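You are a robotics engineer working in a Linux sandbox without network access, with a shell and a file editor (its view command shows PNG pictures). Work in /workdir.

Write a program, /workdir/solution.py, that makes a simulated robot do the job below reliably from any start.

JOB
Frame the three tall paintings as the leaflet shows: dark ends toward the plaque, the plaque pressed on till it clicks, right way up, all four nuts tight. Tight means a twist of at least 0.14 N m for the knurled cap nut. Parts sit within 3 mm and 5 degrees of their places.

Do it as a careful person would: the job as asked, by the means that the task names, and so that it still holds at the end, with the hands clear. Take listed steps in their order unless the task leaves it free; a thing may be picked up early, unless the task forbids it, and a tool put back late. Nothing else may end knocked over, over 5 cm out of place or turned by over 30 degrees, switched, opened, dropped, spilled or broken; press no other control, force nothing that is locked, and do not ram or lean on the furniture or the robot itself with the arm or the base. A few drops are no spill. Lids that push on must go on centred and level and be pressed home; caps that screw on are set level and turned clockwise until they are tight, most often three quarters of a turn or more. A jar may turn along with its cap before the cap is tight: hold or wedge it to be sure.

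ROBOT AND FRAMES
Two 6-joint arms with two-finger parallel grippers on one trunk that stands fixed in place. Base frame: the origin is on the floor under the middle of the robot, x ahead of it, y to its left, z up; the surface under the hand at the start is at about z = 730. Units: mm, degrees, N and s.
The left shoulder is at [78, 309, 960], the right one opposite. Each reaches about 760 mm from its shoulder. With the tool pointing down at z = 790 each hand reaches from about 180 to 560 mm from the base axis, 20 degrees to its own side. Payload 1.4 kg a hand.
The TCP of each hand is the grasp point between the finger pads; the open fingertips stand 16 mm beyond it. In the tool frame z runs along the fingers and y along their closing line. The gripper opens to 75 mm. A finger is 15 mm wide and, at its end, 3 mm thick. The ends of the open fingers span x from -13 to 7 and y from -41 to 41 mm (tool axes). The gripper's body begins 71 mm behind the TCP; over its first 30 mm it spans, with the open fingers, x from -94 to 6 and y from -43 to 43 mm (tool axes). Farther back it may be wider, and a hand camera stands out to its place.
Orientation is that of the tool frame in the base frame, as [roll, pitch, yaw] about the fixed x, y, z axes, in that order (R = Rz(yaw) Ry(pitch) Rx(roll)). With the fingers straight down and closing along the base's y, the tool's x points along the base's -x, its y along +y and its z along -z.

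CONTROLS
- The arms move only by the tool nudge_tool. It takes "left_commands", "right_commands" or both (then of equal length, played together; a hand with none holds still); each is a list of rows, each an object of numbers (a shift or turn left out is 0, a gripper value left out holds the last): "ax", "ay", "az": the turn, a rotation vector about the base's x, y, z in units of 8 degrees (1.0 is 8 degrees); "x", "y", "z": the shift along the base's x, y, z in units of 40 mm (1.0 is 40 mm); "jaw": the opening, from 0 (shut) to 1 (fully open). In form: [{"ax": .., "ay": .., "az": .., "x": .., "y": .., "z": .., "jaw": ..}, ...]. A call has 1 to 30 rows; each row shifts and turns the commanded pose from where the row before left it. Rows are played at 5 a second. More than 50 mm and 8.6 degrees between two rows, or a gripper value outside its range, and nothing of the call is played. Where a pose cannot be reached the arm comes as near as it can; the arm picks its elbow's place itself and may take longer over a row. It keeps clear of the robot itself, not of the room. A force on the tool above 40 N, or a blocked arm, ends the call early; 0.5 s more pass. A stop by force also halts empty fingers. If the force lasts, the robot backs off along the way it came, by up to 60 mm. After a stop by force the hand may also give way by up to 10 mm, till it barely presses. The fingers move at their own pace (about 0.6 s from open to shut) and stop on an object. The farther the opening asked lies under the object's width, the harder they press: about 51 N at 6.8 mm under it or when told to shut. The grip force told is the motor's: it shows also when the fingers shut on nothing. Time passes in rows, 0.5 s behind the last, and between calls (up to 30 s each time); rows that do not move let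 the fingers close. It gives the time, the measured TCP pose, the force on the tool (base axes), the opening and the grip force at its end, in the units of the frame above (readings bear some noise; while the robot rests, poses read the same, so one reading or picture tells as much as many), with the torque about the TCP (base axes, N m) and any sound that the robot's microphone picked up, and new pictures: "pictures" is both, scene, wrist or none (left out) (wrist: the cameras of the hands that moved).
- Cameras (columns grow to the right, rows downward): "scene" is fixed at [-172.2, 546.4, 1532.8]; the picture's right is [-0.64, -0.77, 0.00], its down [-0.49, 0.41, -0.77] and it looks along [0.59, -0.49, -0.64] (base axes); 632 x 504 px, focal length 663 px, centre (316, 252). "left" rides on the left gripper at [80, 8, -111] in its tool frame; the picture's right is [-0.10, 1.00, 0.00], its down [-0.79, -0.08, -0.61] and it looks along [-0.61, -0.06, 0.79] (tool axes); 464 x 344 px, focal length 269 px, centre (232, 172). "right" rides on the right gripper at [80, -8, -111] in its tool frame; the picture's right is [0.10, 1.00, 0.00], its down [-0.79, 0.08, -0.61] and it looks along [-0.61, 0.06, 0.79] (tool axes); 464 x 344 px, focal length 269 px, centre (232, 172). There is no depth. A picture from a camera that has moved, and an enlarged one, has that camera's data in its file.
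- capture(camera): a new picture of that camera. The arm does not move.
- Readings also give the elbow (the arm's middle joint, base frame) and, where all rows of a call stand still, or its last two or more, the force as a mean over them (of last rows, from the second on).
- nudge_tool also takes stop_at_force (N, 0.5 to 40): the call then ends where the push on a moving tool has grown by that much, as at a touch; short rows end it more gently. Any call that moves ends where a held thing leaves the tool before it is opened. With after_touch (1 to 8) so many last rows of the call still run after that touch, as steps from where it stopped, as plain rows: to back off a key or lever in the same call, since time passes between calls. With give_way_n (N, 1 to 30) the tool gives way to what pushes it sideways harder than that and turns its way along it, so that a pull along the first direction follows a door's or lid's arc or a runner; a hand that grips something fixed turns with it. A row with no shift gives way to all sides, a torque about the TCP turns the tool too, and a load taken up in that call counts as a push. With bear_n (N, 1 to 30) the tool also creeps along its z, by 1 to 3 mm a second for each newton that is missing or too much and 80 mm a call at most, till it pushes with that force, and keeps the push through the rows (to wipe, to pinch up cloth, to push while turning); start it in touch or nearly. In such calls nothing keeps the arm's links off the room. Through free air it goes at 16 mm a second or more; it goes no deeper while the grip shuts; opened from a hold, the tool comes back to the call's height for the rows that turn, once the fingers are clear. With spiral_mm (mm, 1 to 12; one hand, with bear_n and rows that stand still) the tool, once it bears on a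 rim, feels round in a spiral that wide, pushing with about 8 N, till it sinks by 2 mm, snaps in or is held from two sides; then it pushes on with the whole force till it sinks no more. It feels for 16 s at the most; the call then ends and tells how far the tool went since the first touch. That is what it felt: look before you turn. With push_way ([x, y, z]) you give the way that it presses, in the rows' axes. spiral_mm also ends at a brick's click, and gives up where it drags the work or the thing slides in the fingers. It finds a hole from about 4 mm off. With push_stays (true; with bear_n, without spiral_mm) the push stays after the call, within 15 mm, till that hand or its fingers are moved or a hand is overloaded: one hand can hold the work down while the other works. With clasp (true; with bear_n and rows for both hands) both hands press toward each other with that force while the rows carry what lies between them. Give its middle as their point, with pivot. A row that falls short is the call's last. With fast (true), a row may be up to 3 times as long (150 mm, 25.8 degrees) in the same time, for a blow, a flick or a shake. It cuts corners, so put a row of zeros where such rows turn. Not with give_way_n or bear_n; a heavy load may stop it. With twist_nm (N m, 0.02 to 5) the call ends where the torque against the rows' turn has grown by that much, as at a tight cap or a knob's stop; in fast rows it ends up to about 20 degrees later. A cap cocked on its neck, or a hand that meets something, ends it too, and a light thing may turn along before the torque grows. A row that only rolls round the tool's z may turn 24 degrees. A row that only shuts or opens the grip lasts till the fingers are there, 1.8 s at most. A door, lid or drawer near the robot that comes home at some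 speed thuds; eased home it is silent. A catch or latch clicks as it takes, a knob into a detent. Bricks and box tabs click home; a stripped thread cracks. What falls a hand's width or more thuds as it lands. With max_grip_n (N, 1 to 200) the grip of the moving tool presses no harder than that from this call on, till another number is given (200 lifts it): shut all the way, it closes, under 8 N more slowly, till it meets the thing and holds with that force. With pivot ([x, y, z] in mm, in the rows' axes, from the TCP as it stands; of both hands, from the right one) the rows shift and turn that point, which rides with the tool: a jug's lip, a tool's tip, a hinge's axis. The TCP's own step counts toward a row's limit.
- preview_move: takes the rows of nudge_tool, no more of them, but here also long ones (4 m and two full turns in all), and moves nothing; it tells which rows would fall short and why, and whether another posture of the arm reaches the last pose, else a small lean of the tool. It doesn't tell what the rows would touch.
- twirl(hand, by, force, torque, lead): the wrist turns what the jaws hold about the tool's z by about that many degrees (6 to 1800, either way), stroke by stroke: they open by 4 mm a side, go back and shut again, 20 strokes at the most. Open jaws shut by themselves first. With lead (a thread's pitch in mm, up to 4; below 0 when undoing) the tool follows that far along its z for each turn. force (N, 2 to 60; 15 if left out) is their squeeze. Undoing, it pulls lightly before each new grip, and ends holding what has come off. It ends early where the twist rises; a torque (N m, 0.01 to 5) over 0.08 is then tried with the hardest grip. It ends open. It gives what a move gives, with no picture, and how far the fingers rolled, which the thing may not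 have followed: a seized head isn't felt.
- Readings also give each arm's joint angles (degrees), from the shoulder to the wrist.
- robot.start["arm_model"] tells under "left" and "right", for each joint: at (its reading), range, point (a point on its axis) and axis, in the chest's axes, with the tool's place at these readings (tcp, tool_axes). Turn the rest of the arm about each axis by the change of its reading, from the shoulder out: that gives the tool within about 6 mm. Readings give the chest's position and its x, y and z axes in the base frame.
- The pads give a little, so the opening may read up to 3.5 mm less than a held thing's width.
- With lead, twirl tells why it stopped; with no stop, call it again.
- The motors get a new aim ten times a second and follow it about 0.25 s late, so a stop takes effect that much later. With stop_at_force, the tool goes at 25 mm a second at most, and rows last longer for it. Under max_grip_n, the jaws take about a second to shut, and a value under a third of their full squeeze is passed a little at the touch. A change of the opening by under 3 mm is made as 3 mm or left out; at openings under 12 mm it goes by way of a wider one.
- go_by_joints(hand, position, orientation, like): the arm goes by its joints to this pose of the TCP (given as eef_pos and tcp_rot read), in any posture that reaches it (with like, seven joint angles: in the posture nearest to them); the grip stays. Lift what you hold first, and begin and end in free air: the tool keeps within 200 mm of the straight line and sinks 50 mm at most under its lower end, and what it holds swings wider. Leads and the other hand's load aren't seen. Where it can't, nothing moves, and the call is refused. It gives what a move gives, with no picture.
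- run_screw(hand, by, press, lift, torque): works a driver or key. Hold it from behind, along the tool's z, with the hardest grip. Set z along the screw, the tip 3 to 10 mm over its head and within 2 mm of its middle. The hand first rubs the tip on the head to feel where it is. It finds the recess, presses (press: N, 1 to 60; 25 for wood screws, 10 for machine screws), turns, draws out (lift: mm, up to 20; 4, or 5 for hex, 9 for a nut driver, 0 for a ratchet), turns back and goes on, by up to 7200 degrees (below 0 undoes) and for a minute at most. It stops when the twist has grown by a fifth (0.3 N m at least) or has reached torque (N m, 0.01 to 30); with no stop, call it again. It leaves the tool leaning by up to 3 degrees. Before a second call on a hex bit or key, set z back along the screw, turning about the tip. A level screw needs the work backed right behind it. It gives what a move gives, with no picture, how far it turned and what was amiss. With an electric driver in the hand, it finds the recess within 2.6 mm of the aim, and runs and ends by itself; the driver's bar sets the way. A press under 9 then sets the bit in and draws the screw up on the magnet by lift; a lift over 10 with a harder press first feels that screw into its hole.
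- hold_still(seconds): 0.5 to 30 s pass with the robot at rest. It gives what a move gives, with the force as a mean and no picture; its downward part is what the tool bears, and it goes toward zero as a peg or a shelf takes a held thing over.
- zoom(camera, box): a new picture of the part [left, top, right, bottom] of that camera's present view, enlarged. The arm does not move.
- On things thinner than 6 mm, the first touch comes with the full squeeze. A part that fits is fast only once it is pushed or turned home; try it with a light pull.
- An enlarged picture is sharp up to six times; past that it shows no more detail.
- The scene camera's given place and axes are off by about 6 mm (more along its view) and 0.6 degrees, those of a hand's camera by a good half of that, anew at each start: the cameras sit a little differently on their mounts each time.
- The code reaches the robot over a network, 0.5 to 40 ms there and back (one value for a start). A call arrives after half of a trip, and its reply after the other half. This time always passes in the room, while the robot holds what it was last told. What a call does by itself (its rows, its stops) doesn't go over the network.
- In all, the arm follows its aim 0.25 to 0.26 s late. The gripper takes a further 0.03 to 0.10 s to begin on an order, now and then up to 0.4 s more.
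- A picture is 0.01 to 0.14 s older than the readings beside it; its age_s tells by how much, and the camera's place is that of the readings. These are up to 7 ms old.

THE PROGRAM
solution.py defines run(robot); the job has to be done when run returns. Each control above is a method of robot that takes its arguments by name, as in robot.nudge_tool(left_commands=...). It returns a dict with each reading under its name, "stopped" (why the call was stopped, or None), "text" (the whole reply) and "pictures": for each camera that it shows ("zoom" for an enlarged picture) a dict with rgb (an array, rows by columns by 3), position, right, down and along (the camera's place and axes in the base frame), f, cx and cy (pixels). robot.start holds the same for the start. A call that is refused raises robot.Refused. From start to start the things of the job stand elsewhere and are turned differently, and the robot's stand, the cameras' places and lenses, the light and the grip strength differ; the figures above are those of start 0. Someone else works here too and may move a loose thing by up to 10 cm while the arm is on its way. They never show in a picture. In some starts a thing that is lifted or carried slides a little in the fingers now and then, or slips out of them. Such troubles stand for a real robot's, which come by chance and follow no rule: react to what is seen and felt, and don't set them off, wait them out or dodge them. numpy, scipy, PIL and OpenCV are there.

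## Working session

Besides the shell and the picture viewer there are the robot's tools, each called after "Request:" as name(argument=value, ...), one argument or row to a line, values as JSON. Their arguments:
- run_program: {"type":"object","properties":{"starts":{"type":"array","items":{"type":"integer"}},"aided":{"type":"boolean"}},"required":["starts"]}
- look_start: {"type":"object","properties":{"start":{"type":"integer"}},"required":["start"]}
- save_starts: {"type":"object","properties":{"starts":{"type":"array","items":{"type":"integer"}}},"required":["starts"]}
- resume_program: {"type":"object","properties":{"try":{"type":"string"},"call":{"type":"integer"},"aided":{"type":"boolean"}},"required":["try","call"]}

Start 0 reads:
time: 0.0
left_eef_pos: [361.1, 466.5, 947.9]
left_tcp_rot: [179.1, 0.1, -179.4]
left_force: [-0.6, -0.9, 0.2]
left_moment: [-0.01, -0.01, -0.02]
left_opening: 74.9
left_gripper_force: 0.2
left_joint angles: [-25.5, 24.5, 0.0, 82.0, 73.0, 90.8, -24.9]
left_elbow: [177.1, 356.0, 1200.0]
right_eef_pos: [325.0, -223.1, 946.4]
right_tcp_rot: [179.3, 0.1, -179.7]
right_force: [-0.9, -0.5, -0.2]
right_moment: [0.05, -0.02, 0.04]
right_opening: 74.9
right_gripper_force: 0.0
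right_joint angles: [13.7, 10.3, 0.0, 101.0, 68.5, 89.4, 13.4]
right_elbow: [125.1, -284.0, 1219.9]
chest position: [0.2, -0.1, 960.0]
chest axes: [[1.0, 0.0, 0.0], [0.0, 1.0, 0.0], [0.0, 0.0, 1.0]]
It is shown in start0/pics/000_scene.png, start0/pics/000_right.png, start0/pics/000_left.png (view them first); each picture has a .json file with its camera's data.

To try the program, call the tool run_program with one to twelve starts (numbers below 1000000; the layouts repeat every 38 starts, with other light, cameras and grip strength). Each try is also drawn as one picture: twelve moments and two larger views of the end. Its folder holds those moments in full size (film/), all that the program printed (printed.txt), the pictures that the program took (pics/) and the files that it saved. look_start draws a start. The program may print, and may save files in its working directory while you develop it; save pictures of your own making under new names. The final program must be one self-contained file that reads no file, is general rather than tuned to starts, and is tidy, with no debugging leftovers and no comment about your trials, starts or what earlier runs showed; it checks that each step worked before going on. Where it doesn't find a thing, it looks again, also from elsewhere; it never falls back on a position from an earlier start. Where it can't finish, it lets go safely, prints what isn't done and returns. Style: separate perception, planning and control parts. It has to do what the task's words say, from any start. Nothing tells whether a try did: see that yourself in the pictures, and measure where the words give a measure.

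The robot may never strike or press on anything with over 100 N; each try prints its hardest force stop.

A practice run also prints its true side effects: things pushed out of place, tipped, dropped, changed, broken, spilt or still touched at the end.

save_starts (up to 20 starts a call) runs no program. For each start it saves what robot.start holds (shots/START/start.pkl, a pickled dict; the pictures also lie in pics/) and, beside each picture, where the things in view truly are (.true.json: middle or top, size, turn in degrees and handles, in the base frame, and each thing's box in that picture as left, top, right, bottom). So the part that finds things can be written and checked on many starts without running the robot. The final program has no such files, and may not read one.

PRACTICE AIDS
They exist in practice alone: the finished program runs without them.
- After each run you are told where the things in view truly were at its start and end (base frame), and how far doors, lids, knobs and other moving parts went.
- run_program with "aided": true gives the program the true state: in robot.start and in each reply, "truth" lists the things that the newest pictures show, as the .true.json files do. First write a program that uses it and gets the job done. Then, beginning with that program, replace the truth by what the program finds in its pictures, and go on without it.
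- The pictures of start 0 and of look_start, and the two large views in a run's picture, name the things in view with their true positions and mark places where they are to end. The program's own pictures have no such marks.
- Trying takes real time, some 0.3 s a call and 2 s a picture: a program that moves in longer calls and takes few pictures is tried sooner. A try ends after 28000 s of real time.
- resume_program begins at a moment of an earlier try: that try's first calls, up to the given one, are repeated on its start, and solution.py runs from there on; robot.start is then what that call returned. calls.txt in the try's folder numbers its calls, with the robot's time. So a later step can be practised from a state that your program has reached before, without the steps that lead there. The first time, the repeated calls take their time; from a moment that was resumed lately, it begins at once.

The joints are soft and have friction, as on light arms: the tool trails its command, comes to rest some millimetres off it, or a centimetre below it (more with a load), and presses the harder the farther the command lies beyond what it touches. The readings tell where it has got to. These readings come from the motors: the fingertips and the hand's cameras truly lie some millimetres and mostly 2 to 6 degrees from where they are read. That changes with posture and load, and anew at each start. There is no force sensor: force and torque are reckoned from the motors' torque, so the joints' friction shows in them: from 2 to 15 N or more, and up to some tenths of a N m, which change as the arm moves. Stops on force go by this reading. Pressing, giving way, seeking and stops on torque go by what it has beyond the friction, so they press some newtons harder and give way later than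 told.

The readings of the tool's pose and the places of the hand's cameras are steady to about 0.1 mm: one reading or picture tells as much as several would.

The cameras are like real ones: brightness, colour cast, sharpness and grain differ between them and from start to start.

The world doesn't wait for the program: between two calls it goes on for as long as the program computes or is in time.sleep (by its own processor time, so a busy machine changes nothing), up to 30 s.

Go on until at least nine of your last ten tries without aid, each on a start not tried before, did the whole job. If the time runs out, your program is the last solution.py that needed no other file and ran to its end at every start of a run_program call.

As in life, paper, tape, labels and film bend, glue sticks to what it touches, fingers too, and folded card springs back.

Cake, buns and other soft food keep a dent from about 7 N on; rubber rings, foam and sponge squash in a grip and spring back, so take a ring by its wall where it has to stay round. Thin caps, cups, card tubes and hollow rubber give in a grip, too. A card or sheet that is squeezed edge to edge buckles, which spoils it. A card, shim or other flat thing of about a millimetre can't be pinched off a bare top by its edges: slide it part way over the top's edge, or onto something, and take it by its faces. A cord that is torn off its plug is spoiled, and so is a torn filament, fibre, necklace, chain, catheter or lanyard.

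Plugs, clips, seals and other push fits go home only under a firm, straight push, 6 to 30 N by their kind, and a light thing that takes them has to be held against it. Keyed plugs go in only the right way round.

```bash
cd /workdir; ls -laR . | head -50; cat start0/pics/*.json; nproc; free -g; python3 -c "import cv2, scipy, numpy; print(cv2.__version__, scipy.__version__, numpy.__version__)"
```

```text
.:
total 16
drwxr-xr-x  4 agent agent 4096 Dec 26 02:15 .
drwxr-xr-x 22 root  root  4096 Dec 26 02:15 ..
drwxr-xr-x  2 agent agent 4096 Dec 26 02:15 pics
drwxr-xr-x  3 agent agent 4096 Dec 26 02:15 start0

./pics:
total 8
drwxr-xr-x 2 agent agent 4096 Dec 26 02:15 .
drwxr-xr-x 4 agent agent 4096 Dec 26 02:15 ..

./start0:
total 12
drwxr-xr-x 3 agent agent 4096 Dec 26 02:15 .
drwxr-xr-x 4 agent agent 4096 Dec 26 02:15 ..
drwxr-xr-x 2 agent agent 4096 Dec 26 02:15 pics

./start0/pics:
total 1040
drwxr-xr-x 2 agent agent   4096 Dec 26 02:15 .
drwxr-xr-x 3 agent agent   4096 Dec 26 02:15 ..
-rw-r--r-- 1 agent agent    196 Jan  1  1970 000_left.json
-rw-r--r-- 1 agent agent 242681 Jan  1  1970 000_left.png
-rw-r--r-- 1 agent agent    196 Jan  1  1970 000_right.json
-rw-r--r-- 1 agent agent 264006 Jan  1  1970 000_right.png
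-rw-r--r-- 1 agent agent    198 Jan  1  1970 000_scene.json
-rw-r--r-- 1 agent agent 531560 Jan  1  1970 000_scene.png
{"position": [280.5, 471.5, 1059.1], "right": [0.0867, 0.9961, 0.015], "down": [0.7871, -0.0778, 0.6119], "along": [0.6108, -0.0412, -0.7907], "f": 268.7, "cx": 232.0, "cy": 172.0, "age_s": 0.034}{"position": [244.0, -232.4, 1056.2], "right": [-0.1027, 0.9947, 0.0112], "down": [0.7858, 0.0741, 0.614], "along": [0.6099, 0.0719, -0.7892], "f": 268.7, "cx": 232.0, "cy": 172.0, "age_s": 0.033}{"position": [-172.2, 546.4, 1532.8], "right": [-0.6397, -0.7686, 0.0], "down": [-0.4917, 0.4092, -0.7687], "along": [0.5908, -0.4917, -0.6397], "f": 663.4, "cx": 316.0, "cy": 252.0, "age_s": 0.117}2
               total        used        free      shared  buff/cache   available
Mem:               3           0           3           0           0           3
Swap:              0           0           0
4.12.0 1.16.1 2.3.5
```

View /workdir/start0/pics/000_scene.png

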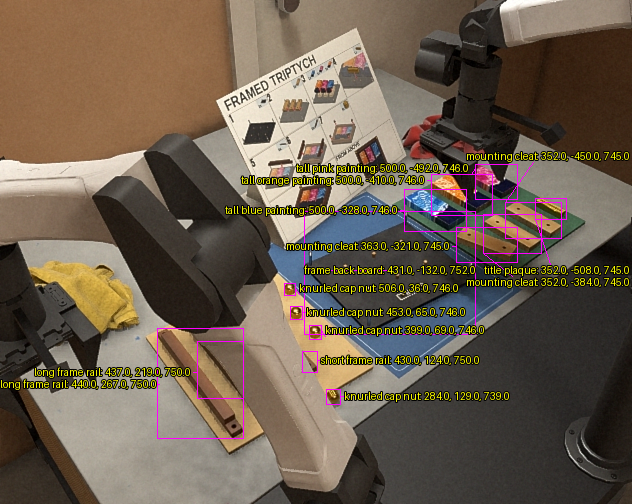

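View /workdir/start0/pics/000_right.png

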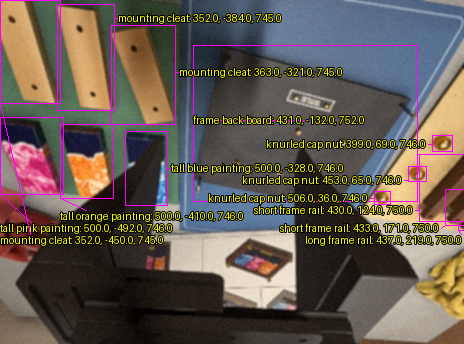

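View /workdir/start0/pics/000_left.png

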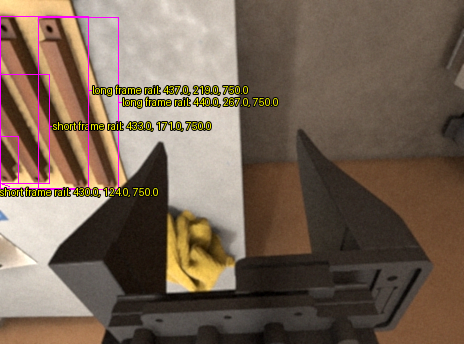

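Request:
save_starts(
  starts=[0,1,2,3,4,5,6,7,8,9,10,11,12,13,14,15,16,17,18,19],
)

```text
shots/0: start.pkl, pics/000_scene.true.json, pics/000_right.true.json, pics/000_left.true.json
shots/1: start.pkl, pics/000_scene.true.json, pics/000_right.true.json, pics/000_left.true.json
shots/2: start.pkl, pics/000_scene.true.json, pics/000_right.true.json, pics/000_left.true.json
shots/3: start.pkl, pics/000_scene.true.json, pics/000_right.true.json, pics/000_left.true.json
shots/4: start.pkl, pics/000_scene.true.json, pics/000_right.true.json, pics/000_left.true.json
shots/5: start.pkl, pics/000_scene.true.json, pics/000_right.true.json, pics/000_left.true.json
shots/6: start.pkl, pics/000_scene.true.json, pics/000_right.true.json, pics/000_left.true.json
shots/7: start.pkl, pics/000_scene.true.json, pics/000_right.true.json, pics/000_left.true.json
shots/8: start.pkl, pics/000_scene.true.json, pics/000_right.true.json, pics/000_left.true.json
shots/9: start.pkl, pics/000_scene.true.json, pics/000_right.true.json, pics/000_left.true.json
shots/10: start.pkl, pics/000_scene.true.json, pics/000_right.true.json, pics/000_left.true.json
shots/11: start.pkl, pics/000_scene.true.json, pics/000_right.true.json, pics/000_left.true.json
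shots/12: start.pkl, pics/000_scene.true.json, pics/000_right.true.json, pics/000_left.true.json
shots/13: start.pkl, pics/000_scene.true.json, pics/000_right.true.json, pics/000_left.true.json
shots/14: start.pkl, pics/000_scene.true.json, pics/000_right.true.json, pics/000_left.true.json
shots/15: start.pkl, pics/000_scene.true.json, pics/000_right.true.json, pics/000_left.true.json
shots/16: start.pkl, pics/000_scene.true.json, pics/000_right.true.json, pics/000_left.true.json
shots/17: start.pkl, pics/000_scene.true.json, pics/000_right.true.json, pics/000_left.true.json
shots/18: start.pkl, pics/000_scene.true.json, pics/000_right.true.json, pics/000_left.true.json
shots/19: start.pkl, pics/000_scene.true.json, pics/000_right.true.json, pics/000_left.true.json
```

Request:
look_start(
  start=1,
)

```text
time: 0.0
left_eef_pos: [319.4, 231.1, 993.1]
left_tcp_rot: [-179.4, 0.1, 179.8]
left_force: [0.3, 1.1, -0.7]
left_moment: [-0.02, -0.02, -0.01]
left_opening: 75.0
left_gripper_force: 0.0
left_joint angles: [12.5, 8.3, 0.0, 92.6, 78.8, 89.4, 12.3]
left_elbow: [116.9, 287.2, 1221.0]
right_eef_pos: [314.6, -105.0, 948.9]
right_tcp_rot: [179.1, -0.1, -179.5]
right_force: [-0.8, -1.4, -0.1]
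right_moment: [0.02, 0.01, 0.03]
right_opening: 75.0
right_gripper_force: 0.0
right_joint angles: [32.8, 18.5, 0.0, 90.0, 71.1, 89.2, 32.3]
right_elbow: [147.0, -243.9, 1209.9]
chest position: [0.0, 0.3, 959.9]
chest axes: [[1.0, 0.0, 0.0], [0.0, 1.0, 0.0], [0.0, 0.0, 1.0]]
pictures: runs/002_start1/pics/000_scene.png, runs/002_start1/pics/000_right.png, runs/002_start1/pics/000_left.png
```

```bash
cd /workdir; ls shots/0 shots/0/pics; cat shots/0/pics/000_scene.true.json; echo; python3 -c "
import pickle
d=pickle.load(open('shots/0/start.pkl','rb'))
for k,v in d.items():
    if k!='pictures': print(k,':',v)
print({k:{kk:(vv if kk!='rgb' else vv.shape) for kk,vv in v.items()} for k,v in d['pictures'].items()})
"
```

```text
shots/0:
pics
start.pkl

shots/0/pics:
000_left.json
000_left.png
000_left.true.json
000_right.json
000_right.png
000_right.true.json
000_scene.json
000_scene.png
000_scene.true.json
{"time_s": 0.0, "things": [{"name": "frame back board", "centre": [431.0, -132.0, 752.0], "size": [238.0, 198.0, 44.0], "yaw": -97.0, "tilt": 0, "foot_top_z": [730.0, 774.0], "box": [304, 211, 475, 334]}, {"name": "mounting cleat", "centre": [363.0, -321.0, 745.0], "size": [36.0, 106.0, 14.0], "yaw": -74.0, "tilt": 0, "foot_top_z": [738.0, 752.0], "box": [456, 227, 517, 262]}, {"name": "tall orange painting", "centre": [500.0, -410.0, 746.0], "size": [50.0, 120.0, 16.0], "yaw": -90.0, "tilt": 0, "foot_top_z": [738.0, 754.0], "box": [431, 174, 492, 215]}, {"name": "mounting cleat", "centre": [352.0, -384.0, 745.0], "size": [36.0, 106.0, 14.0], "yaw": -90.0, "tilt": 0, "foot_top_z": [738.0, 752.0], "box": [483, 214, 541, 253]}, {"name": "tall pink painting", "centre": [500.0, -492.0, 746.0], "size": [50.0, 120.0, 16.0], "yaw": -90.0, "tilt": 0, "foot_top_z": [738.0, 754.0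], "box": [475, 164, 517, 199]}, {"name": "mounting cleat", "centre": [352.0, -450.0, 745.0], "size": [36.0, 106.0, 14.0], "yaw": -90.0, "tilt": 0, "foot_top_z": [738.0, 752.0], "box": [505, 202, 561, 238]}, {"name": "tall blue painting", "centre": [500.0, -328.0, 746.0], "size": [50.0, 120.0, 16.0], "yaw": -90.0, "tilt": 0, "foot_top_z": [738.0, 754.0], "box": [404, 189, 466, 231]}, {"name": "long frame rail", "centre": [440.0, 267.0, 750.0], "size": [238.0, 18.0, 24.0], "yaw": -4.0, "tilt": 0, "foot_top_z": [738.0, 762.0], "box": [157, 328, 243, 438]}, {"name": "short frame rail", "centre": [433.0, 171.0, 750.0], "size": [198.0, 18.0, 24.0], "yaw": -4.0, "tilt": 0, "foot_top_z": [738.0, 762.0]}, {"name": "long frame rail", "centre": [437.0, 219.0, 750.0], "size": [238.0, 18.0, 24.0], "yaw": -4.0, "tilt": 0, "foot_top_z": [738.0, 762.0], "box": [197, 341, 243, 398]}, {"name": "short frame rail", "centre": [430.0, 124.0, 750.0], "size": [198.0, 18.0, 24.0], "yaw": -4.0, "tilt": 0, "foot_top_z": [738.0, 762.0], "box": [302, 351, 317, 372]}, {"name": "title plaque", "centre": [352.0, -508.0, 745.0], "size": [60.0, 16.0, 14.0], "yaw": 0.0, "tilt": 0, "foot_top_z": [738.0, 752.0], "box": [535, 198, 566, 219]}, {"name": "knurled cap nut", "centre": [284.0, 129.0, 739.0], "size": [19.0, 19.0, 16.0], "yaw": 74.0, "tilt": 90, "foot_top_z": [726.0, 751.0], "box": [326, 389, 340, 404]}, {"name": "knurled cap nut", "centre": [399.0, 69.0, 746.0], "size": [19.0, 19.0, 16.0], "yaw": -94.0, "tilt": 0, "foot_top_z": [738.0, 754.0], "box": [309, 325, 321, 339]}, {"name": "knurled cap nut", "centre": [453.0, 65.0, 746.0], "size": [19.0, 19.0, 16.0], "yaw": -94.0, "tilt": 0, "foot_top_z": [738.0, 754.0], "box": [290, 306, 302, 319]}, {"name": "knurled cap nut", "centre": [506.0, 36.0, 746.0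], "size": [19.0, 19.0, 16.0], "yaw": 78.0, "tilt": 0, "foot_top_z": [738.0, 754.0], "box": [284, 283, 295, 295]}]}
stopped : None
text : time: 0.0
left_eef_pos: [361.1, 466.5, 947.9]
left_tcp_rot: [179.1, 0.1, -179.4]
left_force: [-0.6, -0.9, 0.2]
left_moment: [-0.01, -0.01, -0.02]
left_opening: 74.9
left_gripper_force: 0.2
left_joint angles: [-25.5, 24.5, 0.0, 82.0, 73.0, 90.8, -24.9]
left_elbow: [177.1, 356.0, 1200.0]
right_eef_pos: [325.0, -223.1, 946.4]
right_tcp_rot: [179.3, 0.1, -179.7]
right_force: [-0.9, -0.5, -0.2]
right_moment: [0.05, -0.02, 0.04]
right_opening: 74.9
right_gripper_force: 0.0
right_joint angles: [13.7, 10.3, 0.0, 101.0, 68.5, 89.4, 13.4]
right_elbow: [125.1, -284.0, 1219.9]
chest position: [0.2, -0.1, 960.0]
chest axes: [[1.0, 0.0, 0.0], [0.0, 1.0, 0.0], [0.0, 0.0, 1.0]]
time : 0.0
left_eef_pos : [361.1, 466.5, 947.9]
left_tcp_rot : [179.1, 0.1, -179.4]
left_force : [-0.6, -0.9, 0.2]
left_moment : [-0.01, -0.01, -0.02]
left_opening : 74.9
left_gripper_force : 0.2
left_joint angles : [-25.5, 24.5, 0.0, 82.0, 73.0, 90.8, -24.9]
left_elbow : [177.1, 356.0, 1200.0]
right_eef_pos : [325.0, -223.1, 946.4]
right_tcp_rot : [179.3, 0.1, -179.7]
right_force : [-0.9, -0.5, -0.2]
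right_moment : [0.05, -0.02, 0.04]
right_opening : 74.9
right_gripper_force : 0.0
right_joint angles : [13.7, 10.3, 0.0, 101.0, 68.5, 89.4, 13.4]
right_elbow : [125.1, -284.0, 1219.9]
chest position : [0.2, -0.1, 960.0]
chest axes : [[1.0, 0.0, 0.0], [0.0, 1.0, 0.0], [0.0, 0.0, 1.0]]
arm_model : {'left': {'at': [-25.45, 24.49, 0.0, 82.05, 72.98, 90.77, -24.85], 'range': [[-148.0, 173.0], [-88.0, 118.0], [0.0, 0.0], [2.0, 175.0], [-88.0, 88.0], [2.0, 178.0], [-118.0, 118.0]], 'point': [[60.0, 300.0, -40.9], [78.1, 308.6, 0.0], [78.1, 308.6, 0.0], [176.9, 355.6, 240.3], [404.4, 463.9, 228.0], [440.6, 481.1, 154.4], [405.0, 464.7, 118.8]], 'axis': [[0.0, 0.0, -1.0], [-0.4298, 0.9029, 0.0], [0.0, 0.0, 0.0], [-0.4298, 0.9029, 0.0], [-0.4298, 0.9029, 0.0], [0.9029, 0.4297, 0.0084], [-0.0018, -0.0157, 0.9999]], 'slides': [False, False, False, False, False, False, False], 'tcp': [361.2, 466.3, -12.3], 'tool_axes': [[-0.9999, -0.0105, -0.0019], [-0.0105, 0.9998, 0.0157], [0.0018, 0.0157, -0.9999]]}, 'right': {'at': [13.7, 10.3, 0.0, 100.96, 68.48, 89.36, 13.42], 'range': [[-148.0, 173.0], [-88.0, 118.0], [0.0, 0.0], [2.0, 175.0], [-88.0, 88.0], [2.0, 178.0], [-118.0, 118.0]], 'point': [[60.0, -300.0, -40.9], [79.4, -295.2, 0.0], [79.4, -295.2, 0.0], [125.3, -284.1, 259.7], [368.3, -224.8, 226.8], [407.0, -215.4, 153.0], [368.7, -224.3, 117.5]], 'axis': [[0.0, 0.0, 1.0], [-0.2369, 0.9715, 0.0], [0.0, 0.0, 0.0], [-0.2369, 0.9715, 0.0], [-0.2369, 0.9715, 0.0], [-0.9715, -0.2369, -0.0045], [0.0018, 0.0119, -0.9999]], 'slides': [False, False, False, False, False, False, False], 'tcp': [324.9, -223.0, -13.5], 'tool_axes': [[-1.0, -0.005, -0.0018], [-0.005, 0.9999, 0.0119], [0.0018, 0.0119, -0.9999]]}}
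{'scene': {'position': array([-172.2,  546.4, 1532.8]), 'right': array([-0.6397, -0.7686,  0.    ]), 'down': array([-0.4917,  0.4092, -0.7687]), 'along': array([ 0.5908, -0.4917, -0.6397]), 'f': 663.4, 'cx': 316.0, 'cy': 252.0, 'age_s': 0.117, 'rgb': (504, 632, 3)}, 'right': {'position': array([ 244. , -232.4, 1056.2]), 'right': array([-0.1027,  0.9947,  0.0112]), 'down': array([0.7858, 0.0741, 0.614 ]), 'along': array([ 0.6099,  0.0719, -0.7892]), 'f': 268.7, 'cx': 232.0, 'cy': 172.0, 'age_s': 0.033, 'rgb': (344, 464, 3)}, 'left': {'position': array([ 280.5,  471.5, 1059.1]), 'right': array([0.0867, 0.9961, 0.015 ]), 'down': array([ 0.7871, -0.0778,  0.6119]), 'along': array([ 0.6108, -0.0412, -0.7907]), 'f': 268.7, 'cx': 232.0, 'cy': 172.0, 'age_s': 0.034, 'rgb': (344, 464, 3)}}
```

View /workdir/runs/002_start1/pics/000_scene.png

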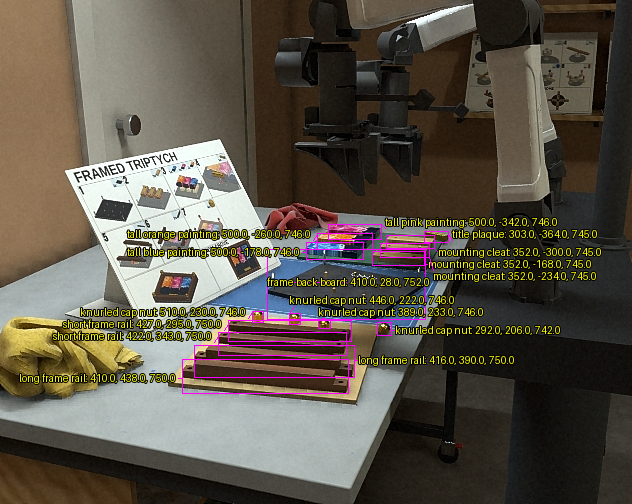

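```bash
cd /workdir; mkdir -p v; cat > mont.py <<'E'
import sys,cv2,numpy as np
def mont(ims,cols,out,scale=1.0):
    ims=[cv2.resize(i,None,fx=scale,fy=scale,interpolation=cv2.INTER_AREA if scale<1 else cv2.INTER_CUBIC) for i in ims]
    h=max(i.shape[0] for i in ims);w=max(i.shape[1] for i in ims)
    rows=(len(ims)+cols-1)//cols
    M=np.zeros((rows*h,cols*w,3),np.uint8)
    for k,i in enumerate(ims):
        M[k//cols*h:k//cols*h+i.shape[0],k%cols*w:k%cols*w+i.shape[1]]=i
    cv2.imwrite(out,M)
if __name__=='__main__':
    out=sys.argv[1];cols=int(sys.argv[2]);sc=float(sys.argv[3])
    mont([cv2.imread(f) for f in sys.argv[4:]],cols,out,sc)
E
python3 mont.py v/a.png 4 0.75 shots/{0..11}/pics/000_scene.png
python3 - <<'E'
import pickle,json
for s in range(20):
    d=pickle.load(open(f'shots/{s}/start.pkl','rb'))
    p=d['pictures']
    print(s,p['scene']['position'],p['scene']['f'],p['left']['f'],p['right']['f'],p['scene']['rgb'].shape,p['left']['rgb'].shape,d['left_eef_pos'],d['right_eef_pos'],d['chest position'])
E
```

```text
0 [-172.2  546.4 1532.8] 663.4 268.7 268.7 (504, 632, 3) (344, 464, 3) [361.1, 466.5, 947.9] [325.0, -223.1, 946.4] [0.2, -0.1, 960.0]
1 [  43.1 1248.1 1196.5] 692.4 268.7 268.7 (504, 632, 3) (344, 464, 3) [319.4, 231.1, 993.1] [314.6, -105.0, 948.9] [0.0, 0.3, 959.9]
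2 [ 139.3  646.7 1524.1] 609.3 268.7 268.7 (504, 632, 3) (344, 464, 3) [305.3, 133.1, 1008.2] [321.0, -84.6, 948.6] [-0.1, -0.1, 959.8]
3 [ 128.3  738.1 1269.2] 581.9 268.7 268.7 (504, 632, 3) (344, 464, 3) [315.6, 116.6, 967.5] [344.6, -190.3, 946.9] [0.2, -0.1, 959.9]
4 [  53.4  804.7 1180.8] 602.0 268.7 268.7 (504, 632, 3) (344, 464, 3) [327.6, 221.7, 1001.4] [354.7, -477.8, 950.7] [-0.1, 0.1, 960.1]
5 [ 311.   784.6 1592.2] 692.4 268.7 268.7 (504, 632, 3) (344, 464, 3) [323.6, 522.7, 947.9] [314.0, -107.9, 947.2] [-0.0, -0.1, 960.0]
6 [  19.8 -859.6 1099.2] 628.3 268.7 268.7 (504, 632, 3) (344, 464, 3) [334.0, 512.0, 948.1] [295.5, -154.7, 1007.8] [-0.1, -0.0, 960.1]
7 [ -10.2  532.3 1968.8] 692.4 268.7 268.7 (504, 632, 3) (344, 464, 3) [315.1, 103.4, 947.4] [255.3, -471.0, 978.7] [-0.2, 0.1, 960.0]
8 [  21.1 -792.9 1420.2] 596.7 268.7 268.7 (504, 632, 3) (344, 464, 3) [340.0, 202.6, 946.7] [320.5, -91.6, 946.9] [0.1, -0.1, 960.0]
9 [ 227.9 -831.1 1411.5] 601.2 268.7 268.7 (504, 632, 3) (344, 464, 3) [322.2, 88.4, 949.0] [361.5, -156.9, 948.6] [0.1, -0.0, 959.9]
10 [ 261.9 -875.9 1080.7] 677.2 268.7 268.7 (504, 632, 3) (344, 464, 3) [349.0, 181.4, 948.7] [316.9, -98.3, 948.8] [0.1, 0.1, 960.1]
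11 [ 263.9  549.5 1681.5] 586.2 268.7 268.7 (504, 632, 3) (344, 464, 3) [267.3, 453.1, 966.4] [256.4, -467.7, 1003.3] [0.1, 0.2, 959.9]
12 [  70.1 -803.7 1440.2] 619.0 268.7 268.7 (504, 632, 3) (344, 464, 3) [314.9, 105.2, 947.8] [277.6, -184.3, 1005.6] [0.0, 0.2, 960.0]
13 [ 177.3 -865.4 1093.8] 692.4 268.7 268.7 (504, 632, 3) (344, 464, 3) [283.9, 176.8, 995.3] [315.9, -106.5, 947.8] [0.1, -0.1, 960.1]
14 [ 269.3  -56.3 1826.6] 661.3 268.7 268.7 (504, 632, 3) (344, 464, 3) [342.2, 196.3, 947.3] [310.2, -119.5, 947.1] [0.1, -0.2, 960.1]
15 [ -12.6  896.  1106.7] 656.6 268.7 268.7 (504, 632, 3) (344, 464, 3) [371.7, 232.2, 948.2] [319.2, -89.0, 949.3] [0.2, 0.1, 960.2]
16 [ -45.9  874.1 1111.3] 692.4 268.7 268.7 (504, 632, 3) (344, 464, 3) [342.4, 501.3, 949.2] [301.2, -143.8, 980.5] [0.1, -0.0, 960.0]
17 [ 352.   794.4 1459. ] 570.8 268.7 268.7 (504, 632, 3) (344, 464, 3) [238.9, 487.4, 990.2] [279.3, -432.3, 986.4] [-0.1, -0.2, 960.0]
18 [ 130.3  733.8 1362.7] 606.2 268.7 268.7 (504, 632, 3) (344, 464, 3) [353.5, 175.6, 948.8] [354.2, -486.2, 949.0] [-0.2, 0.1, 960.0]
19 [ -59.9 -823.7 1493.9] 588.5 268.7 268.7 (504, 632, 3) (344, 464, 3) [267.2, 45.2, 949.9] [288.1, -167.3, 1020.5] [-0.2, -0.0, 960.2]
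```

View /workdir/v/a.png

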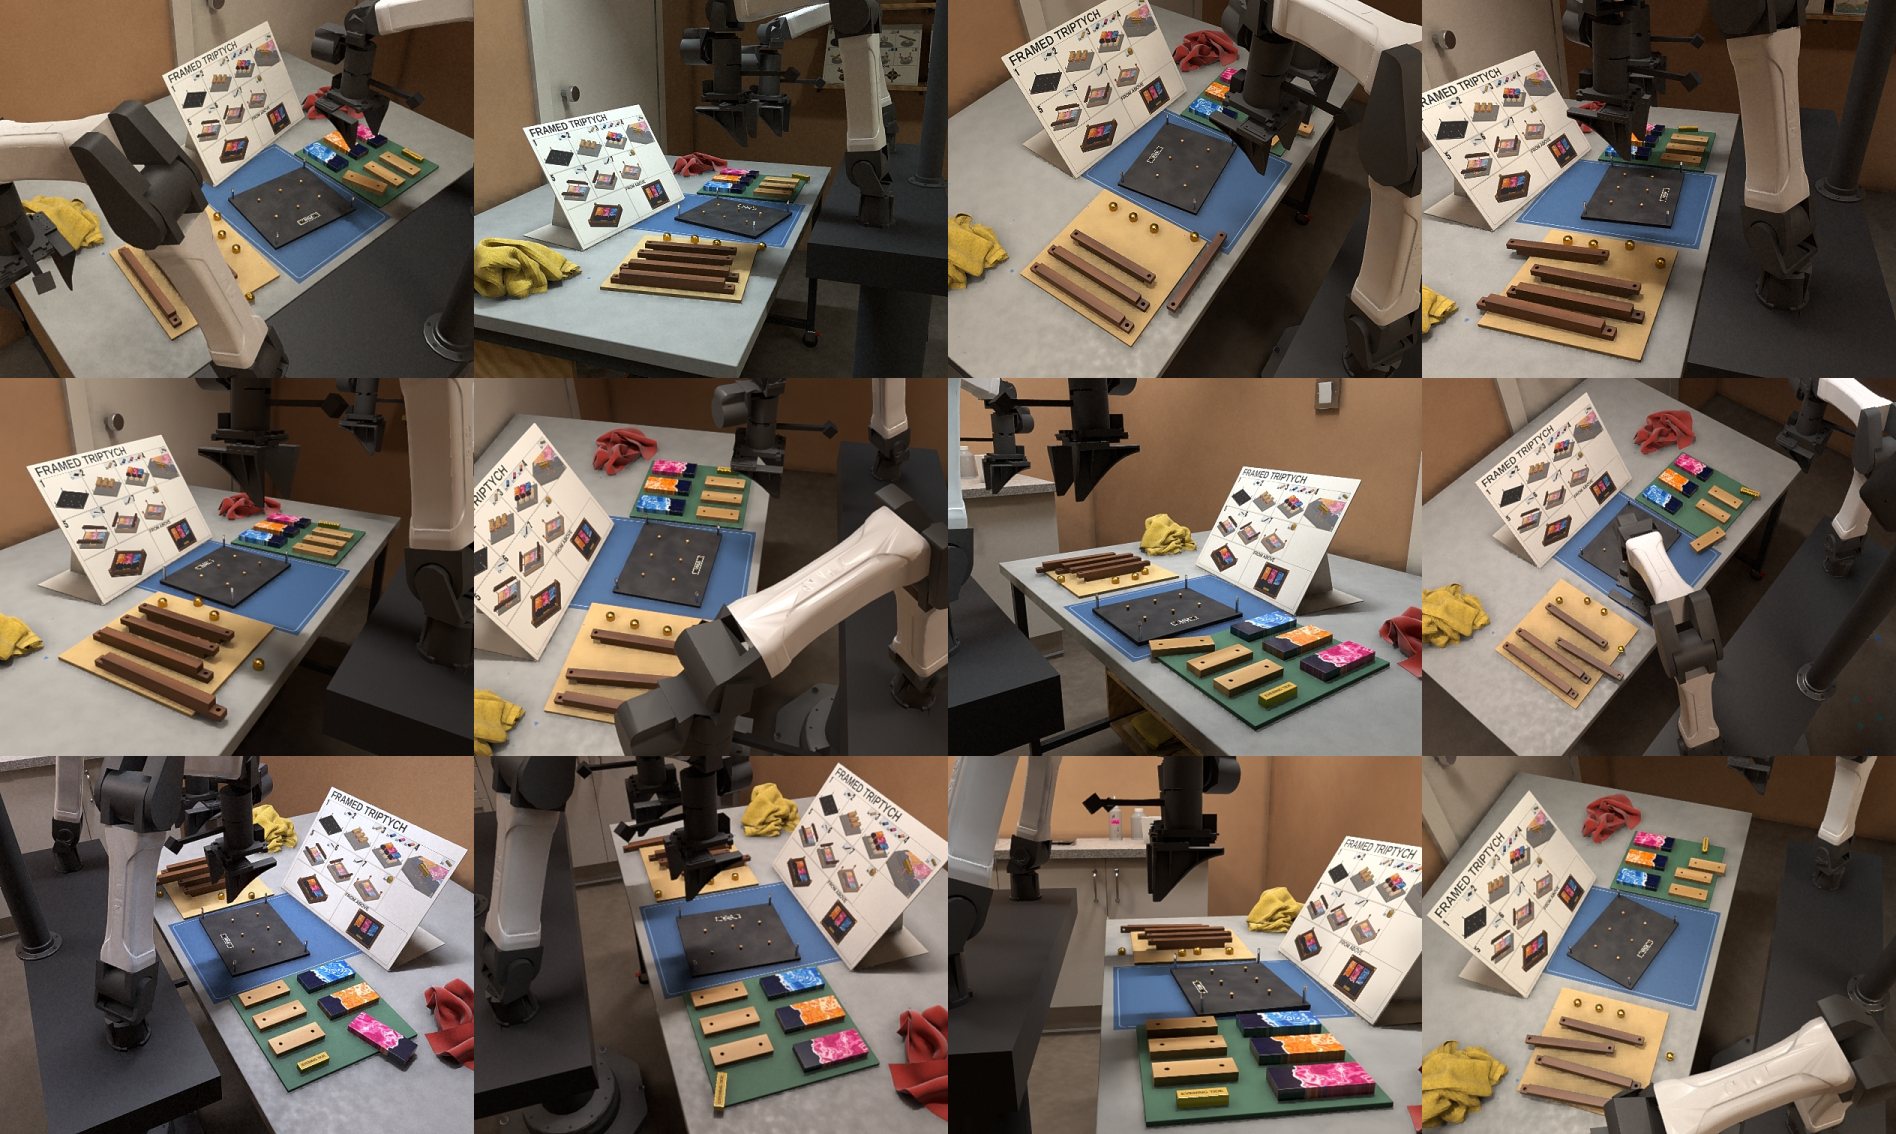

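Request:
save_starts(
  starts=[20,21,22,23,24,25,26,27,28,29,30,31,32,33,34,35,36,37],
)

```text
shots/20: start.pkl, pics/000_scene.true.json, pics/000_right.true.json, pics/000_left.true.json
shots/21: start.pkl, pics/000_scene.true.json, pics/000_right.true.json, pics/000_left.true.json
shots/22: start.pkl, pics/000_scene.true.json, pics/000_right.true.json, pics/000_left.true.json
shots/23: start.pkl, pics/000_scene.true.json, pics/000_right.true.json, pics/000_left.true.json
shots/24: start.pkl, pics/000_scene.true.json, pics/000_right.true.json, pics/000_left.true.json
shots/25: start.pkl, pics/000_scene.true.json, pics/000_right.true.json, pics/000_left.true.json
shots/26: start.pkl, pics/000_scene.true.json, pics/000_right.true.json, pics/000_left.true.json
shots/27: start.pkl, pics/000_scene.true.json, pics/000_right.true.json, pics/000_left.true.json
shots/28: start.pkl, pics/000_scene.true.json, pics/000_right.true.json, pics/000_left.true.json
shots/29: start.pkl, pics/000_scene.true.json, pics/000_right.true.json, pics/000_left.true.json
shots/30: start.pkl, pics/000_scene.true.json, pics/000_right.true.json, pics/000_left.true.json
shots/31: start.pkl, pics/000_scene.true.json, pics/000_right.true.json, pics/000_left.true.json
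shots/32: start.pkl, pics/000_scene.true.json, pics/000_right.true.json, pics/000_left.true.json
shots/33: start.pkl, pics/000_scene.true.json, pics/000_right.true.json, pics/000_left.true.json
shots/34: start.pkl, pics/000_scene.true.json, pics/000_right.true.json, pics/000_left.true.json
shots/35: start.pkl, pics/000_scene.true.json, pics/000_right.true.json, pics/000_left.true.json
shots/36: start.pkl, pics/000_scene.true.json, pics/000_right.true.json, pics/000_left.true.json
shots/37: start.pkl, pics/000_scene.true.json, pics/000_right.true.json, pics/000_left.true.json
```

```bash
cd /workdir; python3 mont.py v/a.png 4 0.75 shots/{12..23}/pics/000_scene.png;  python3 mont.py v/b.png 4 0.75 shots/{24..37}/pics/000_scene.png
cat > truth.py <<'E'
import json,glob
def truth(s):
    out={}
    for c in ('scene','left','right'):
        for t in json.load(open(f'/workdir/shots/{s}/pics/000_{c}.true.json'))['things']:
            out[(t['name'],tuple(t['centre']))]=t
    return list(out.values())
E
python3 - <<'E'
from truth import truth
ab={'frame back board':'B','mounting cleat':'c','tall orange painting':'O','tall pink painting':'P','tall blue painting':'Bl','long frame rail':'L','short frame rail':'S','title plaque':'T','knurled cap nut':'n'}
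for s in range(38):
    T=truth(s)
    T.sort(key=lambda t:list(ab).index(t['name']) if t['name'] in ab else 99)
    print(s,len(T),' '.join(f"{ab.get(t['name'],t['name'])}({t['centre'][0]:.0f},{t['centre'][1]:.0f},{t['centre'][2]-730:.0f};{t['yaw']:.0f}{'' if not t['tilt'] else ' t%d'%t['tilt']})" for t in T))
E
```

```text
0 16 B(431,-132,22;-97) c(363,-321,15;-74) c(352,-384,15;-90) c(352,-450,15;-90) O(500,-410,16;-90) P(500,-492,16;-90) Bl(500,-328,16;-90) L(440,267,20;-4) L(437,219,20;-4) S(433,171,20;-4) S(430,124,20;-4) T(352,-508,15;0) n(284,129,9;74 t90) n(399,69,16;-94) n(453,65,16;-94) n(506,36,16;78)
1 16 B(410,28,22;-15) c(352,-168,15;-90) c(352,-234,15;-90) c(352,-300,15;-90) O(500,-260,16;-90) P(500,-342,16;-90) Bl(500,-178,16;-90) L(410,438,20;7) L(416,390,20;7) S(422,343,20;7) S(427,295,20;7) T(303,-364,15;-24) n(292,206,12;94 t29) n(389,233,16;4) n(446,222,16;174) n(510,230,16;-137)
2 16 B(570,22,22;97) c(460,-166,15;84) c(407,-246,15;93) c(451,-300,15;-89) O(599,-258,16;-89) P(600,-340,16;-89) Bl(598,-176,16;-89) L(531,412,20;1) L(532,364,20;1) S(533,316,20;1) S(377,244,12;-89) T(452,-358,15;1) n(426,183,16;-77) n(507,211,16;-89) n(561,212,16;-89) n(615,213,16;-89)
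3 16 B(373,-89,22;-87) c(302,-268,15;-90) c(302,-334,15;-90) c(302,-400,15;-90) O(450,-360,16;-90) P(450,-442,16;-90) Bl(450,-278,16;-90) L(409,319,20;-2) L(375,280,20;-1) S(374,232,20;-1) S(454,169,20;3) T(320,-475,15;16) n(260,148,16;-34) n(330,111,16;56) n(400,127,16;-91) n(454,126,16;-91)
4 16 B(534,28,22;86) c(402,-168,15;-90) c(402,-234,15;-90) c(402,-300,15;-90) O(550,-260,16;-90) P(550,-342,16;-90) Bl(550,-178,16;-90) L(422,417,20;-1) L(480,363,20;0) S(480,315,20;0) S(480,267,20;0) T(436,-366,15;4) n(318,289,8;160) n(453,210,16;-90) n(509,182,16;-118) n(568,219,16;135)
5 16 B(536,-42,22;-93) c(452,-218,15;-90) c(452,-284,15;-90) c(452,-350,15;-90) O(600,-310,16;-90) P(600,-392,16;-90) Bl(600,-228,16;-90) L(546,347,20;-1) L(367,233,12;94) S(560,290,20;4) S(543,203,20;-1) T(452,-408,15;0) n(420,234,16;105) n(498,161,16;-154) n(568,155,16;30) n(623,144,16;-91)
6 16 B(504,-97,22;-1) c(431,-257,15;-114) c(452,-334,15;-90) c(452,-400,15;-90) O(600,-360,16;-90) P(600,-442,16;-90) Bl(600,-278,16;-90) L(498,325,20;-4) L(534,285,20;-1) S(534,237,20;-1) S(533,189,20;-1) T(452,-458,15;0) n(403,219,16;72) n(506,132,16;-91) n(560,131,16;-91) n(601,154,16;79)
7 16 B(576,-95,22;-88) c(405,-240,15;163) c(452,-334,15;-90) c(452,-400,15;-90) O(600,-360,16;-90) P(600,-442,16;-90) Bl(600,-278,16;-90) L(512,342,20;3) L(514,294,20;3) S(430,247,20;-173) S(518,198,20;3) T(403,-464,15;15) n(386,175,16;-160) n(491,121,16;-23) n(548,124,16;-175) n(609,168,16;28)
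8 16 B(423,-17,22;-93) c(352,-218,15;-90) c(352,-284,15;-90) c(352,-350,15;-90) O(500,-310,16;-90) P(500,-416,16;21) Bl(500,-228,16;-90) L(430,361,20;0) L(389,318,20;180) S(430,265,20;0) S(430,217,20;0) T(352,-408,15;0) n(275,265,8;-44) n(421,168,16;44) n(457,160,16;-90) n(498,135,16;179)
9 16 B(489,-106,22;177) c(402,-268,15;-90) c(402,-334,15;-90) c(402,-400,15;-90) O(550,-360,16;-90) P(550,-442,16;-90) Bl(550,-278,16;-90) L(418,357,9;-174 t90) L(480,263,20;0) S(480,215,20;0) S(524,161,20;-174) T(345,-462,15;67) n(354,94,16;153) n(453,110,16;-90) n(494,109,16;-78) n(561,110,16;-90)
10 16 B(475,10,22;-85) c(352,-168,15;-90) c(352,-234,15;-90) c(352,-300,15;-90) O(500,-260,16;-90) P(500,-342,16;-90) Bl(500,-178,16;-90) L(389,456,9;-5 t90) L(430,363,20;0) S(430,315,20;0) S(430,267,20;0) T(352,-358,15;0) n(270,264,8;-146) n(403,210,16;-90) n(439,218,16;-19) n(511,210,16;-90)
11 16 B(529,-75,22;-106) c(402,-268,15;-90) c(402,-334,15;-90) c(372,-383,15;90) O(550,-360,16;-90) P(550,-442,16;-90) Bl(550,-278,16;-90) L(497,347,20;-175) L(493,289,20;1) S(550,242,20;9) S(494,193,20;1) T(396,-468,15;98) n(331,202,8;-132) n(467,136,16;-89) n(521,137,16;-89) n(575,137,16;-89)
12 16 B(449,-76,22;-86) c(352,-268,15;-90) c(352,-334,15;-90) c(352,-400,15;-90) O(500,-360,16;-90) P(500,-442,16;-90) Bl(500,-278,16;-90) L(440,317,20;-3) L(437,269,20;-3) S(434,222,20;-3) S(432,174,20;-3) T(352,-458,15;0) n(264,120,8;-90) n(394,130,16;-66) n(466,82,16;172) n(509,112,16;-93)
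13 16 B(371,-11,22;2) c(302,-168,15;-90) c(302,-234,15;-90) c(302,-300,15;-90) O(450,-260,16;-90) P(450,-342,16;-90) Bl(450,-178,16;-90) L(380,411,20;0) L(454,357,20;-179) S(380,315,20;0) S(380,267,20;0) T(260,-374,15;67) n(297,233,16;-97) n(342,183,16;9) n(388,226,16;110) n(472,221,16;-170)
14 16 B(552,-42,22;-88) c(452,-218,15;-90) c(452,-284,15;-90) c(452,-350,15;-90) O(600,-310,16;-90) P(582,-388,16;-79) Bl(600,-228,16;-90) L(505,394,18;163 t10) L(533,309,20;-3) S(371,154,9;-95 t90) S(529,213,20;-3) T(452,-408,15;0) n(445,160,16;-93) n(497,178,16;-107) n(553,155,16;-93) n(578,251,16;175)
15 16 B(417,28,22;12) c(273,-171,15;-73) c(302,-234,15;-90) c(302,-300,15;-90) O(450,-260,16;-90) P(450,-342,16;-90) Bl(450,-178,16;-90) L(376,424,20;-3) L(373,376,20;-3) S(370,328,20;-3) S(367,280,20;-3) T(302,-358,15;0) n(252,212,16;-115) n(319,216,16;-61) n(402,210,16;81) n(453,235,16;-50)
16 16 B(541,-76,22;-90) c(402,-268,15;-90) c(402,-334,15;-90) c(402,-400,15;-90) O(550,-360,16;-90) P(550,-442,16;-90) Bl(550,-278,16;-90) L(534,343,18;-23 t8) L(499,258,20;-4) S(495,210,20;-4) S(492,163,20;-4) T(402,-458,15;0) n(385,125,16;173) n(425,111,16;44) n(514,120,16;90) n(569,100,16;-94)
17 16 B(573,23,22;-89) c(405,-174,15;79) c(504,-167,15;173) c(419,-275,15;92) O(600,-260,16;-90) P(600,-342,16;-90) Bl(600,-178,16;-90) L(535,423,20;3) L(537,375,20;3) S(539,327,20;3) S(542,279,20;3) T(452,-358,15;0) n(370,201,8;-73) n(517,221,16;-87) n(554,245,16;19) n(625,226,16;-87)
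18 16 B(508,21,22;11) c(467,-152,15;82) c(452,-234,15;-90) c(445,-308,15;83) O(600,-260,16;-90) P(600,-342,16;-90) Bl(600,-178,16;-90) L(519,413,20;1) L(520,365,20;1) S(521,317,20;1) S(521,269,20;1) T(452,-358,15;0) n(368,287,9;-97 t90) n(484,193,16;90) n(555,184,16;-137) n(603,213,16;-89)
19 16 B(387,-131,22;25) c(302,-318,15;-90) c(289,-371,15;-90) c(302,-450,15;-90) O(450,-410,16;-90) P(444,-525,16;129) Bl(450,-328,16;-90) L(382,299,18;7 t13) L(438,240,20;179) S(386,170,20;-2) S(384,122,20;-2) T(331,-514,15;-8) n(239,119,11;-68 t32) n(355,66,16;-92) n(420,66,16;63) n(463,62,16;-92)
20 16 B(447,-44,22;-89) c(352,-218,15;-90) c(352,-284,15;-90) c(352,-350,15;-90) O(500,-310,16;-90) P(500,-392,16;-90) Bl(500,-228,16;-90) L(484,370,20;-1) L(430,313,20;0) S(430,265,20;0) S(430,217,20;0) n(266,203,8;-6) n(412,162,16;-3) n(457,160,16;-90) n(526,128,16;-148) frame rail board(430,255,4;-90)
21 16 B(529,19,22;-90) c(424,-144,15;91) c(452,-234,15;-90) c(452,-300,15;-90) O(600,-260,16;-90) P(600,-342,16;-90) Bl(600,-178,16;-90) L(530,411,20;0) L(530,363,20;0) S(530,315,20;0) S(530,267,20;0) T(453,-368,15;-72) n(372,292,8;147) n(503,210,16;-90) n(557,226,16;-99) n(609,185,16;83)
22 16 B(523,-27,22;93) c(452,-218,15;-90) c(452,-284,15;-90) c(452,-350,15;-90) O(600,-310,16;-90) P(600,-392,16;-90) Bl(600,-228,16;-90) L(530,361,20;0) L(367,196,12;88) S(571,294,20;-3) S(530,217,20;0) T(460,-426,15;-101) n(407,219,16;94) n(488,139,16;-14) n(578,173,16;173) n(611,160,16;-90)
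23 16 B(508,24,22;-91) c(402,-168,15;-90) c(402,-234,15;-90) c(402,-300,15;-90) O(550,-260,16;-90) P(550,-342,16;-90) Bl(550,-178,16;-90) L(525,428,20;-8) L(484,386,20;-3) S(482,338,20;-3) S(480,290,20;-3) T(402,-358,15;0) n(373,234,16;2) n(482,257,16;-94) n(508,208,16;73) n(558,230,16;-93)
24 16 B(464,-124,22;98) c(330,-307,15;-99) c(352,-384,15;-90) c(352,-450,15;-90) O(500,-410,16;-90) P(498,-517,16;176) Bl(500,-328,16;-90) L(430,261,20;0) L(430,213,20;0) S(430,165,20;0) S(430,117,20;0) n(369,70,16;68) n(403,60,16;-90) n(475,66,16;119) n(511,60,16;-90) frame rail board(430,155,4;-90)
25 16 B(463,24,22;-95) c(402,-168,15;-90) c(402,-234,15;-90) c(402,-300,15;-90) O(550,-260,16;-90) P(539,-374,16;-133) Bl(550,-178,16;-90) L(413,450,18;-14 t9) L(480,363,20;0) S(396,308,20;-180) S(480,267,20;0) T(402,-358,15;0) n(333,211,8;-169) n(439,231,16;-117) n(479,201,16;73) n(567,198,16;155)
26 16 B(500,-80,22;-90) c(408,-237,15;99) c(402,-334,15;-90) c(402,-400,15;-90) O(550,-360,16;-90) P(550,-442,16;-90) Bl(550,-278,16;-90) L(514,309,20;-6) L(509,261,20;-6) S(504,214,20;-6) S(500,166,20;-6) T(359,-468,15;-175) n(375,210,16;180) n(467,112,16;-96) n(504,124,16;-126) n(574,101,16;-96)
27 16 B(514,-86,22;-89) c(364,-284,15;91) c(402,-334,15;-90) c(402,-400,15;-90) O(550,-360,16;-90) P(550,-442,16;-90) Bl(550,-278,16;-90) L(423,347,18;-146 t6) L(329,105,17;87 t14) S(467,212,20;5) S(509,248,20;-176) T(402,-458,15;0) n(389,143,16;-158) n(449,105,16;-85) n(502,110,16;-85) n(548,97,16;-109)
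28 16 B(465,-30,22;164) c(402,-218,15;-90) c(402,-284,15;-90) c(402,-350,15;-90) O(550,-310,16;-90) P(550,-392,16;-90) Bl(550,-228,16;-90) L(514,389,19;11 t15) L(480,313,20;0) S(409,265,20;178) S(480,217,20;0) T(344,-396,15;-9) n(319,183,8;-136) n(453,160,16;-90) n(520,161,16;57) n(573,159,16;13)
29 16 B(392,3,22;-170) c(352,-168,15;-90) c(352,-234,15;-90) c(352,-300,15;-90) O(500,-260,16;-90) P(485,-360,16;-78) Bl(500,-178,16;-90) L(356,442,17;172 t16) L(429,357,20;-2) S(427,309,20;-2) S(434,250,20;170) T(352,-358,15;0) n(279,245,9;-99 t90) n(397,205,16;-92) n(451,203,16;-92) n(505,202,16;-92)
30 16 B(538,-133,22;-90) c(452,-318,15;-90) c(452,-384,15;-90) c(452,-450,15;-90) O(600,-410,16;-90) P(600,-492,16;-90) Bl(600,-328,16;-90) L(525,253,20;4) L(528,205,20;4) S(531,157,20;4) S(534,109,20;4) T(452,-508,15;0) n(428,45,16;61) n(476,48,16;43) n(565,54,16;-86) n(619,58,16;-86)
31 16 B(441,-68,22;-92) c(352,-268,15;-90) c(352,-334,15;-90) c(352,-400,15;-90) O(500,-360,16;-90) P(488,-475,16;19) Bl(500,-278,16;-90) L(443,310,20;1) L(443,262,20;1) S(444,214,20;1) S(444,166,20;1) T(352,-458,15;0) n(331,122,16;153) n(384,120,16;-170) n(472,109,16;-89) n(526,110,16;-89)
32 16 B(510,68,22;-180) c(402,-118,15;-90) c(402,-184,15;-90) c(355,-249,15;96) O(550,-210,16;-90) P(550,-292,16;-90) Bl(550,-128,16;-90) L(527,492,19;13 t12) L(470,411,20;1) S(471,363,20;1) S(472,315,20;1) T(419,-319,15;-117) n(321,338,9;94 t90) n(429,245,16;92) n(516,243,16;34) n(554,260,16;-89)
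33 16 B(535,-67,22;-93) c(402,-268,15;-90) c(402,-334,15;-90) c(402,-400,15;-90) O(550,-360,16;-90) P(546,-467,16;21) Bl(550,-278,16;-90) L(505,323,20;-4) L(502,275,20;-4) S(499,227,20;-4) S(496,179,20;-4) T(375,-472,15;33) n(326,130,8;165) n(480,116,16;-130) n(519,120,16;-94) n(577,106,16;107)
34 16 B(571,-79,22;-87) c(450,-267,15;-88) c(452,-333,15;-88) c(454,-399,15;-88) O(601,-355,16;-88) P(603,-437,16;-88) Bl(599,-273,16;-88) L(558,368,9;-4 t90) L(530,263,20;0) S(530,215,20;0) S(530,167,20;0) T(455,-457,15;2) n(399,101,16;14) n(505,87,16;-105) n(543,78,16;163) n(611,110,16;-90)
35 16 B(528,-33,22;-95) c(399,-214,15;68) c(452,-284,15;-90) c(452,-350,15;-90) O(600,-310,16;-90) P(600,-392,16;-90) Bl(600,-228,16;-90) L(530,361,20;0) L(530,313,20;0) S(369,134,9;89 t90) S(530,217,20;0) T(452,-408,15;0) n(459,144,16;-94) n(503,160,16;-90) n(557,160,16;-90) n(605,259,16;-140)
36 16 B(435,-124,22;-83) c(352,-318,15;-90) c(352,-384,15;-90) c(352,-450,15;-90) O(500,-410,16;-90) P(500,-492,16;-90) Bl(500,-328,16;-90) L(461,295,19;22 t7) L(430,213,20;0) S(430,165,20;0) S(430,117,20;0) T(352,-508,15;0) n(336,43,16;112) n(403,60,16;-90) n(457,60,16;-90) n(511,60,16;-90)
37 16 B(427,-134,22;-90) c(352,-318,15;-90) c(352,-384,15;-90) c(352,-450,15;-90) O(500,-410,16;-90) P(500,-492,16;-90) Bl(500,-328,16;-90) L(381,257,20;177) L(444,221,20;-2) S(442,173,20;-2) S(440,125,20;-2) T(347,-525,15;-88) n(348,49,16;119) n(393,86,16;27) n(480,46,16;-148) n(522,80,16;158)
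```

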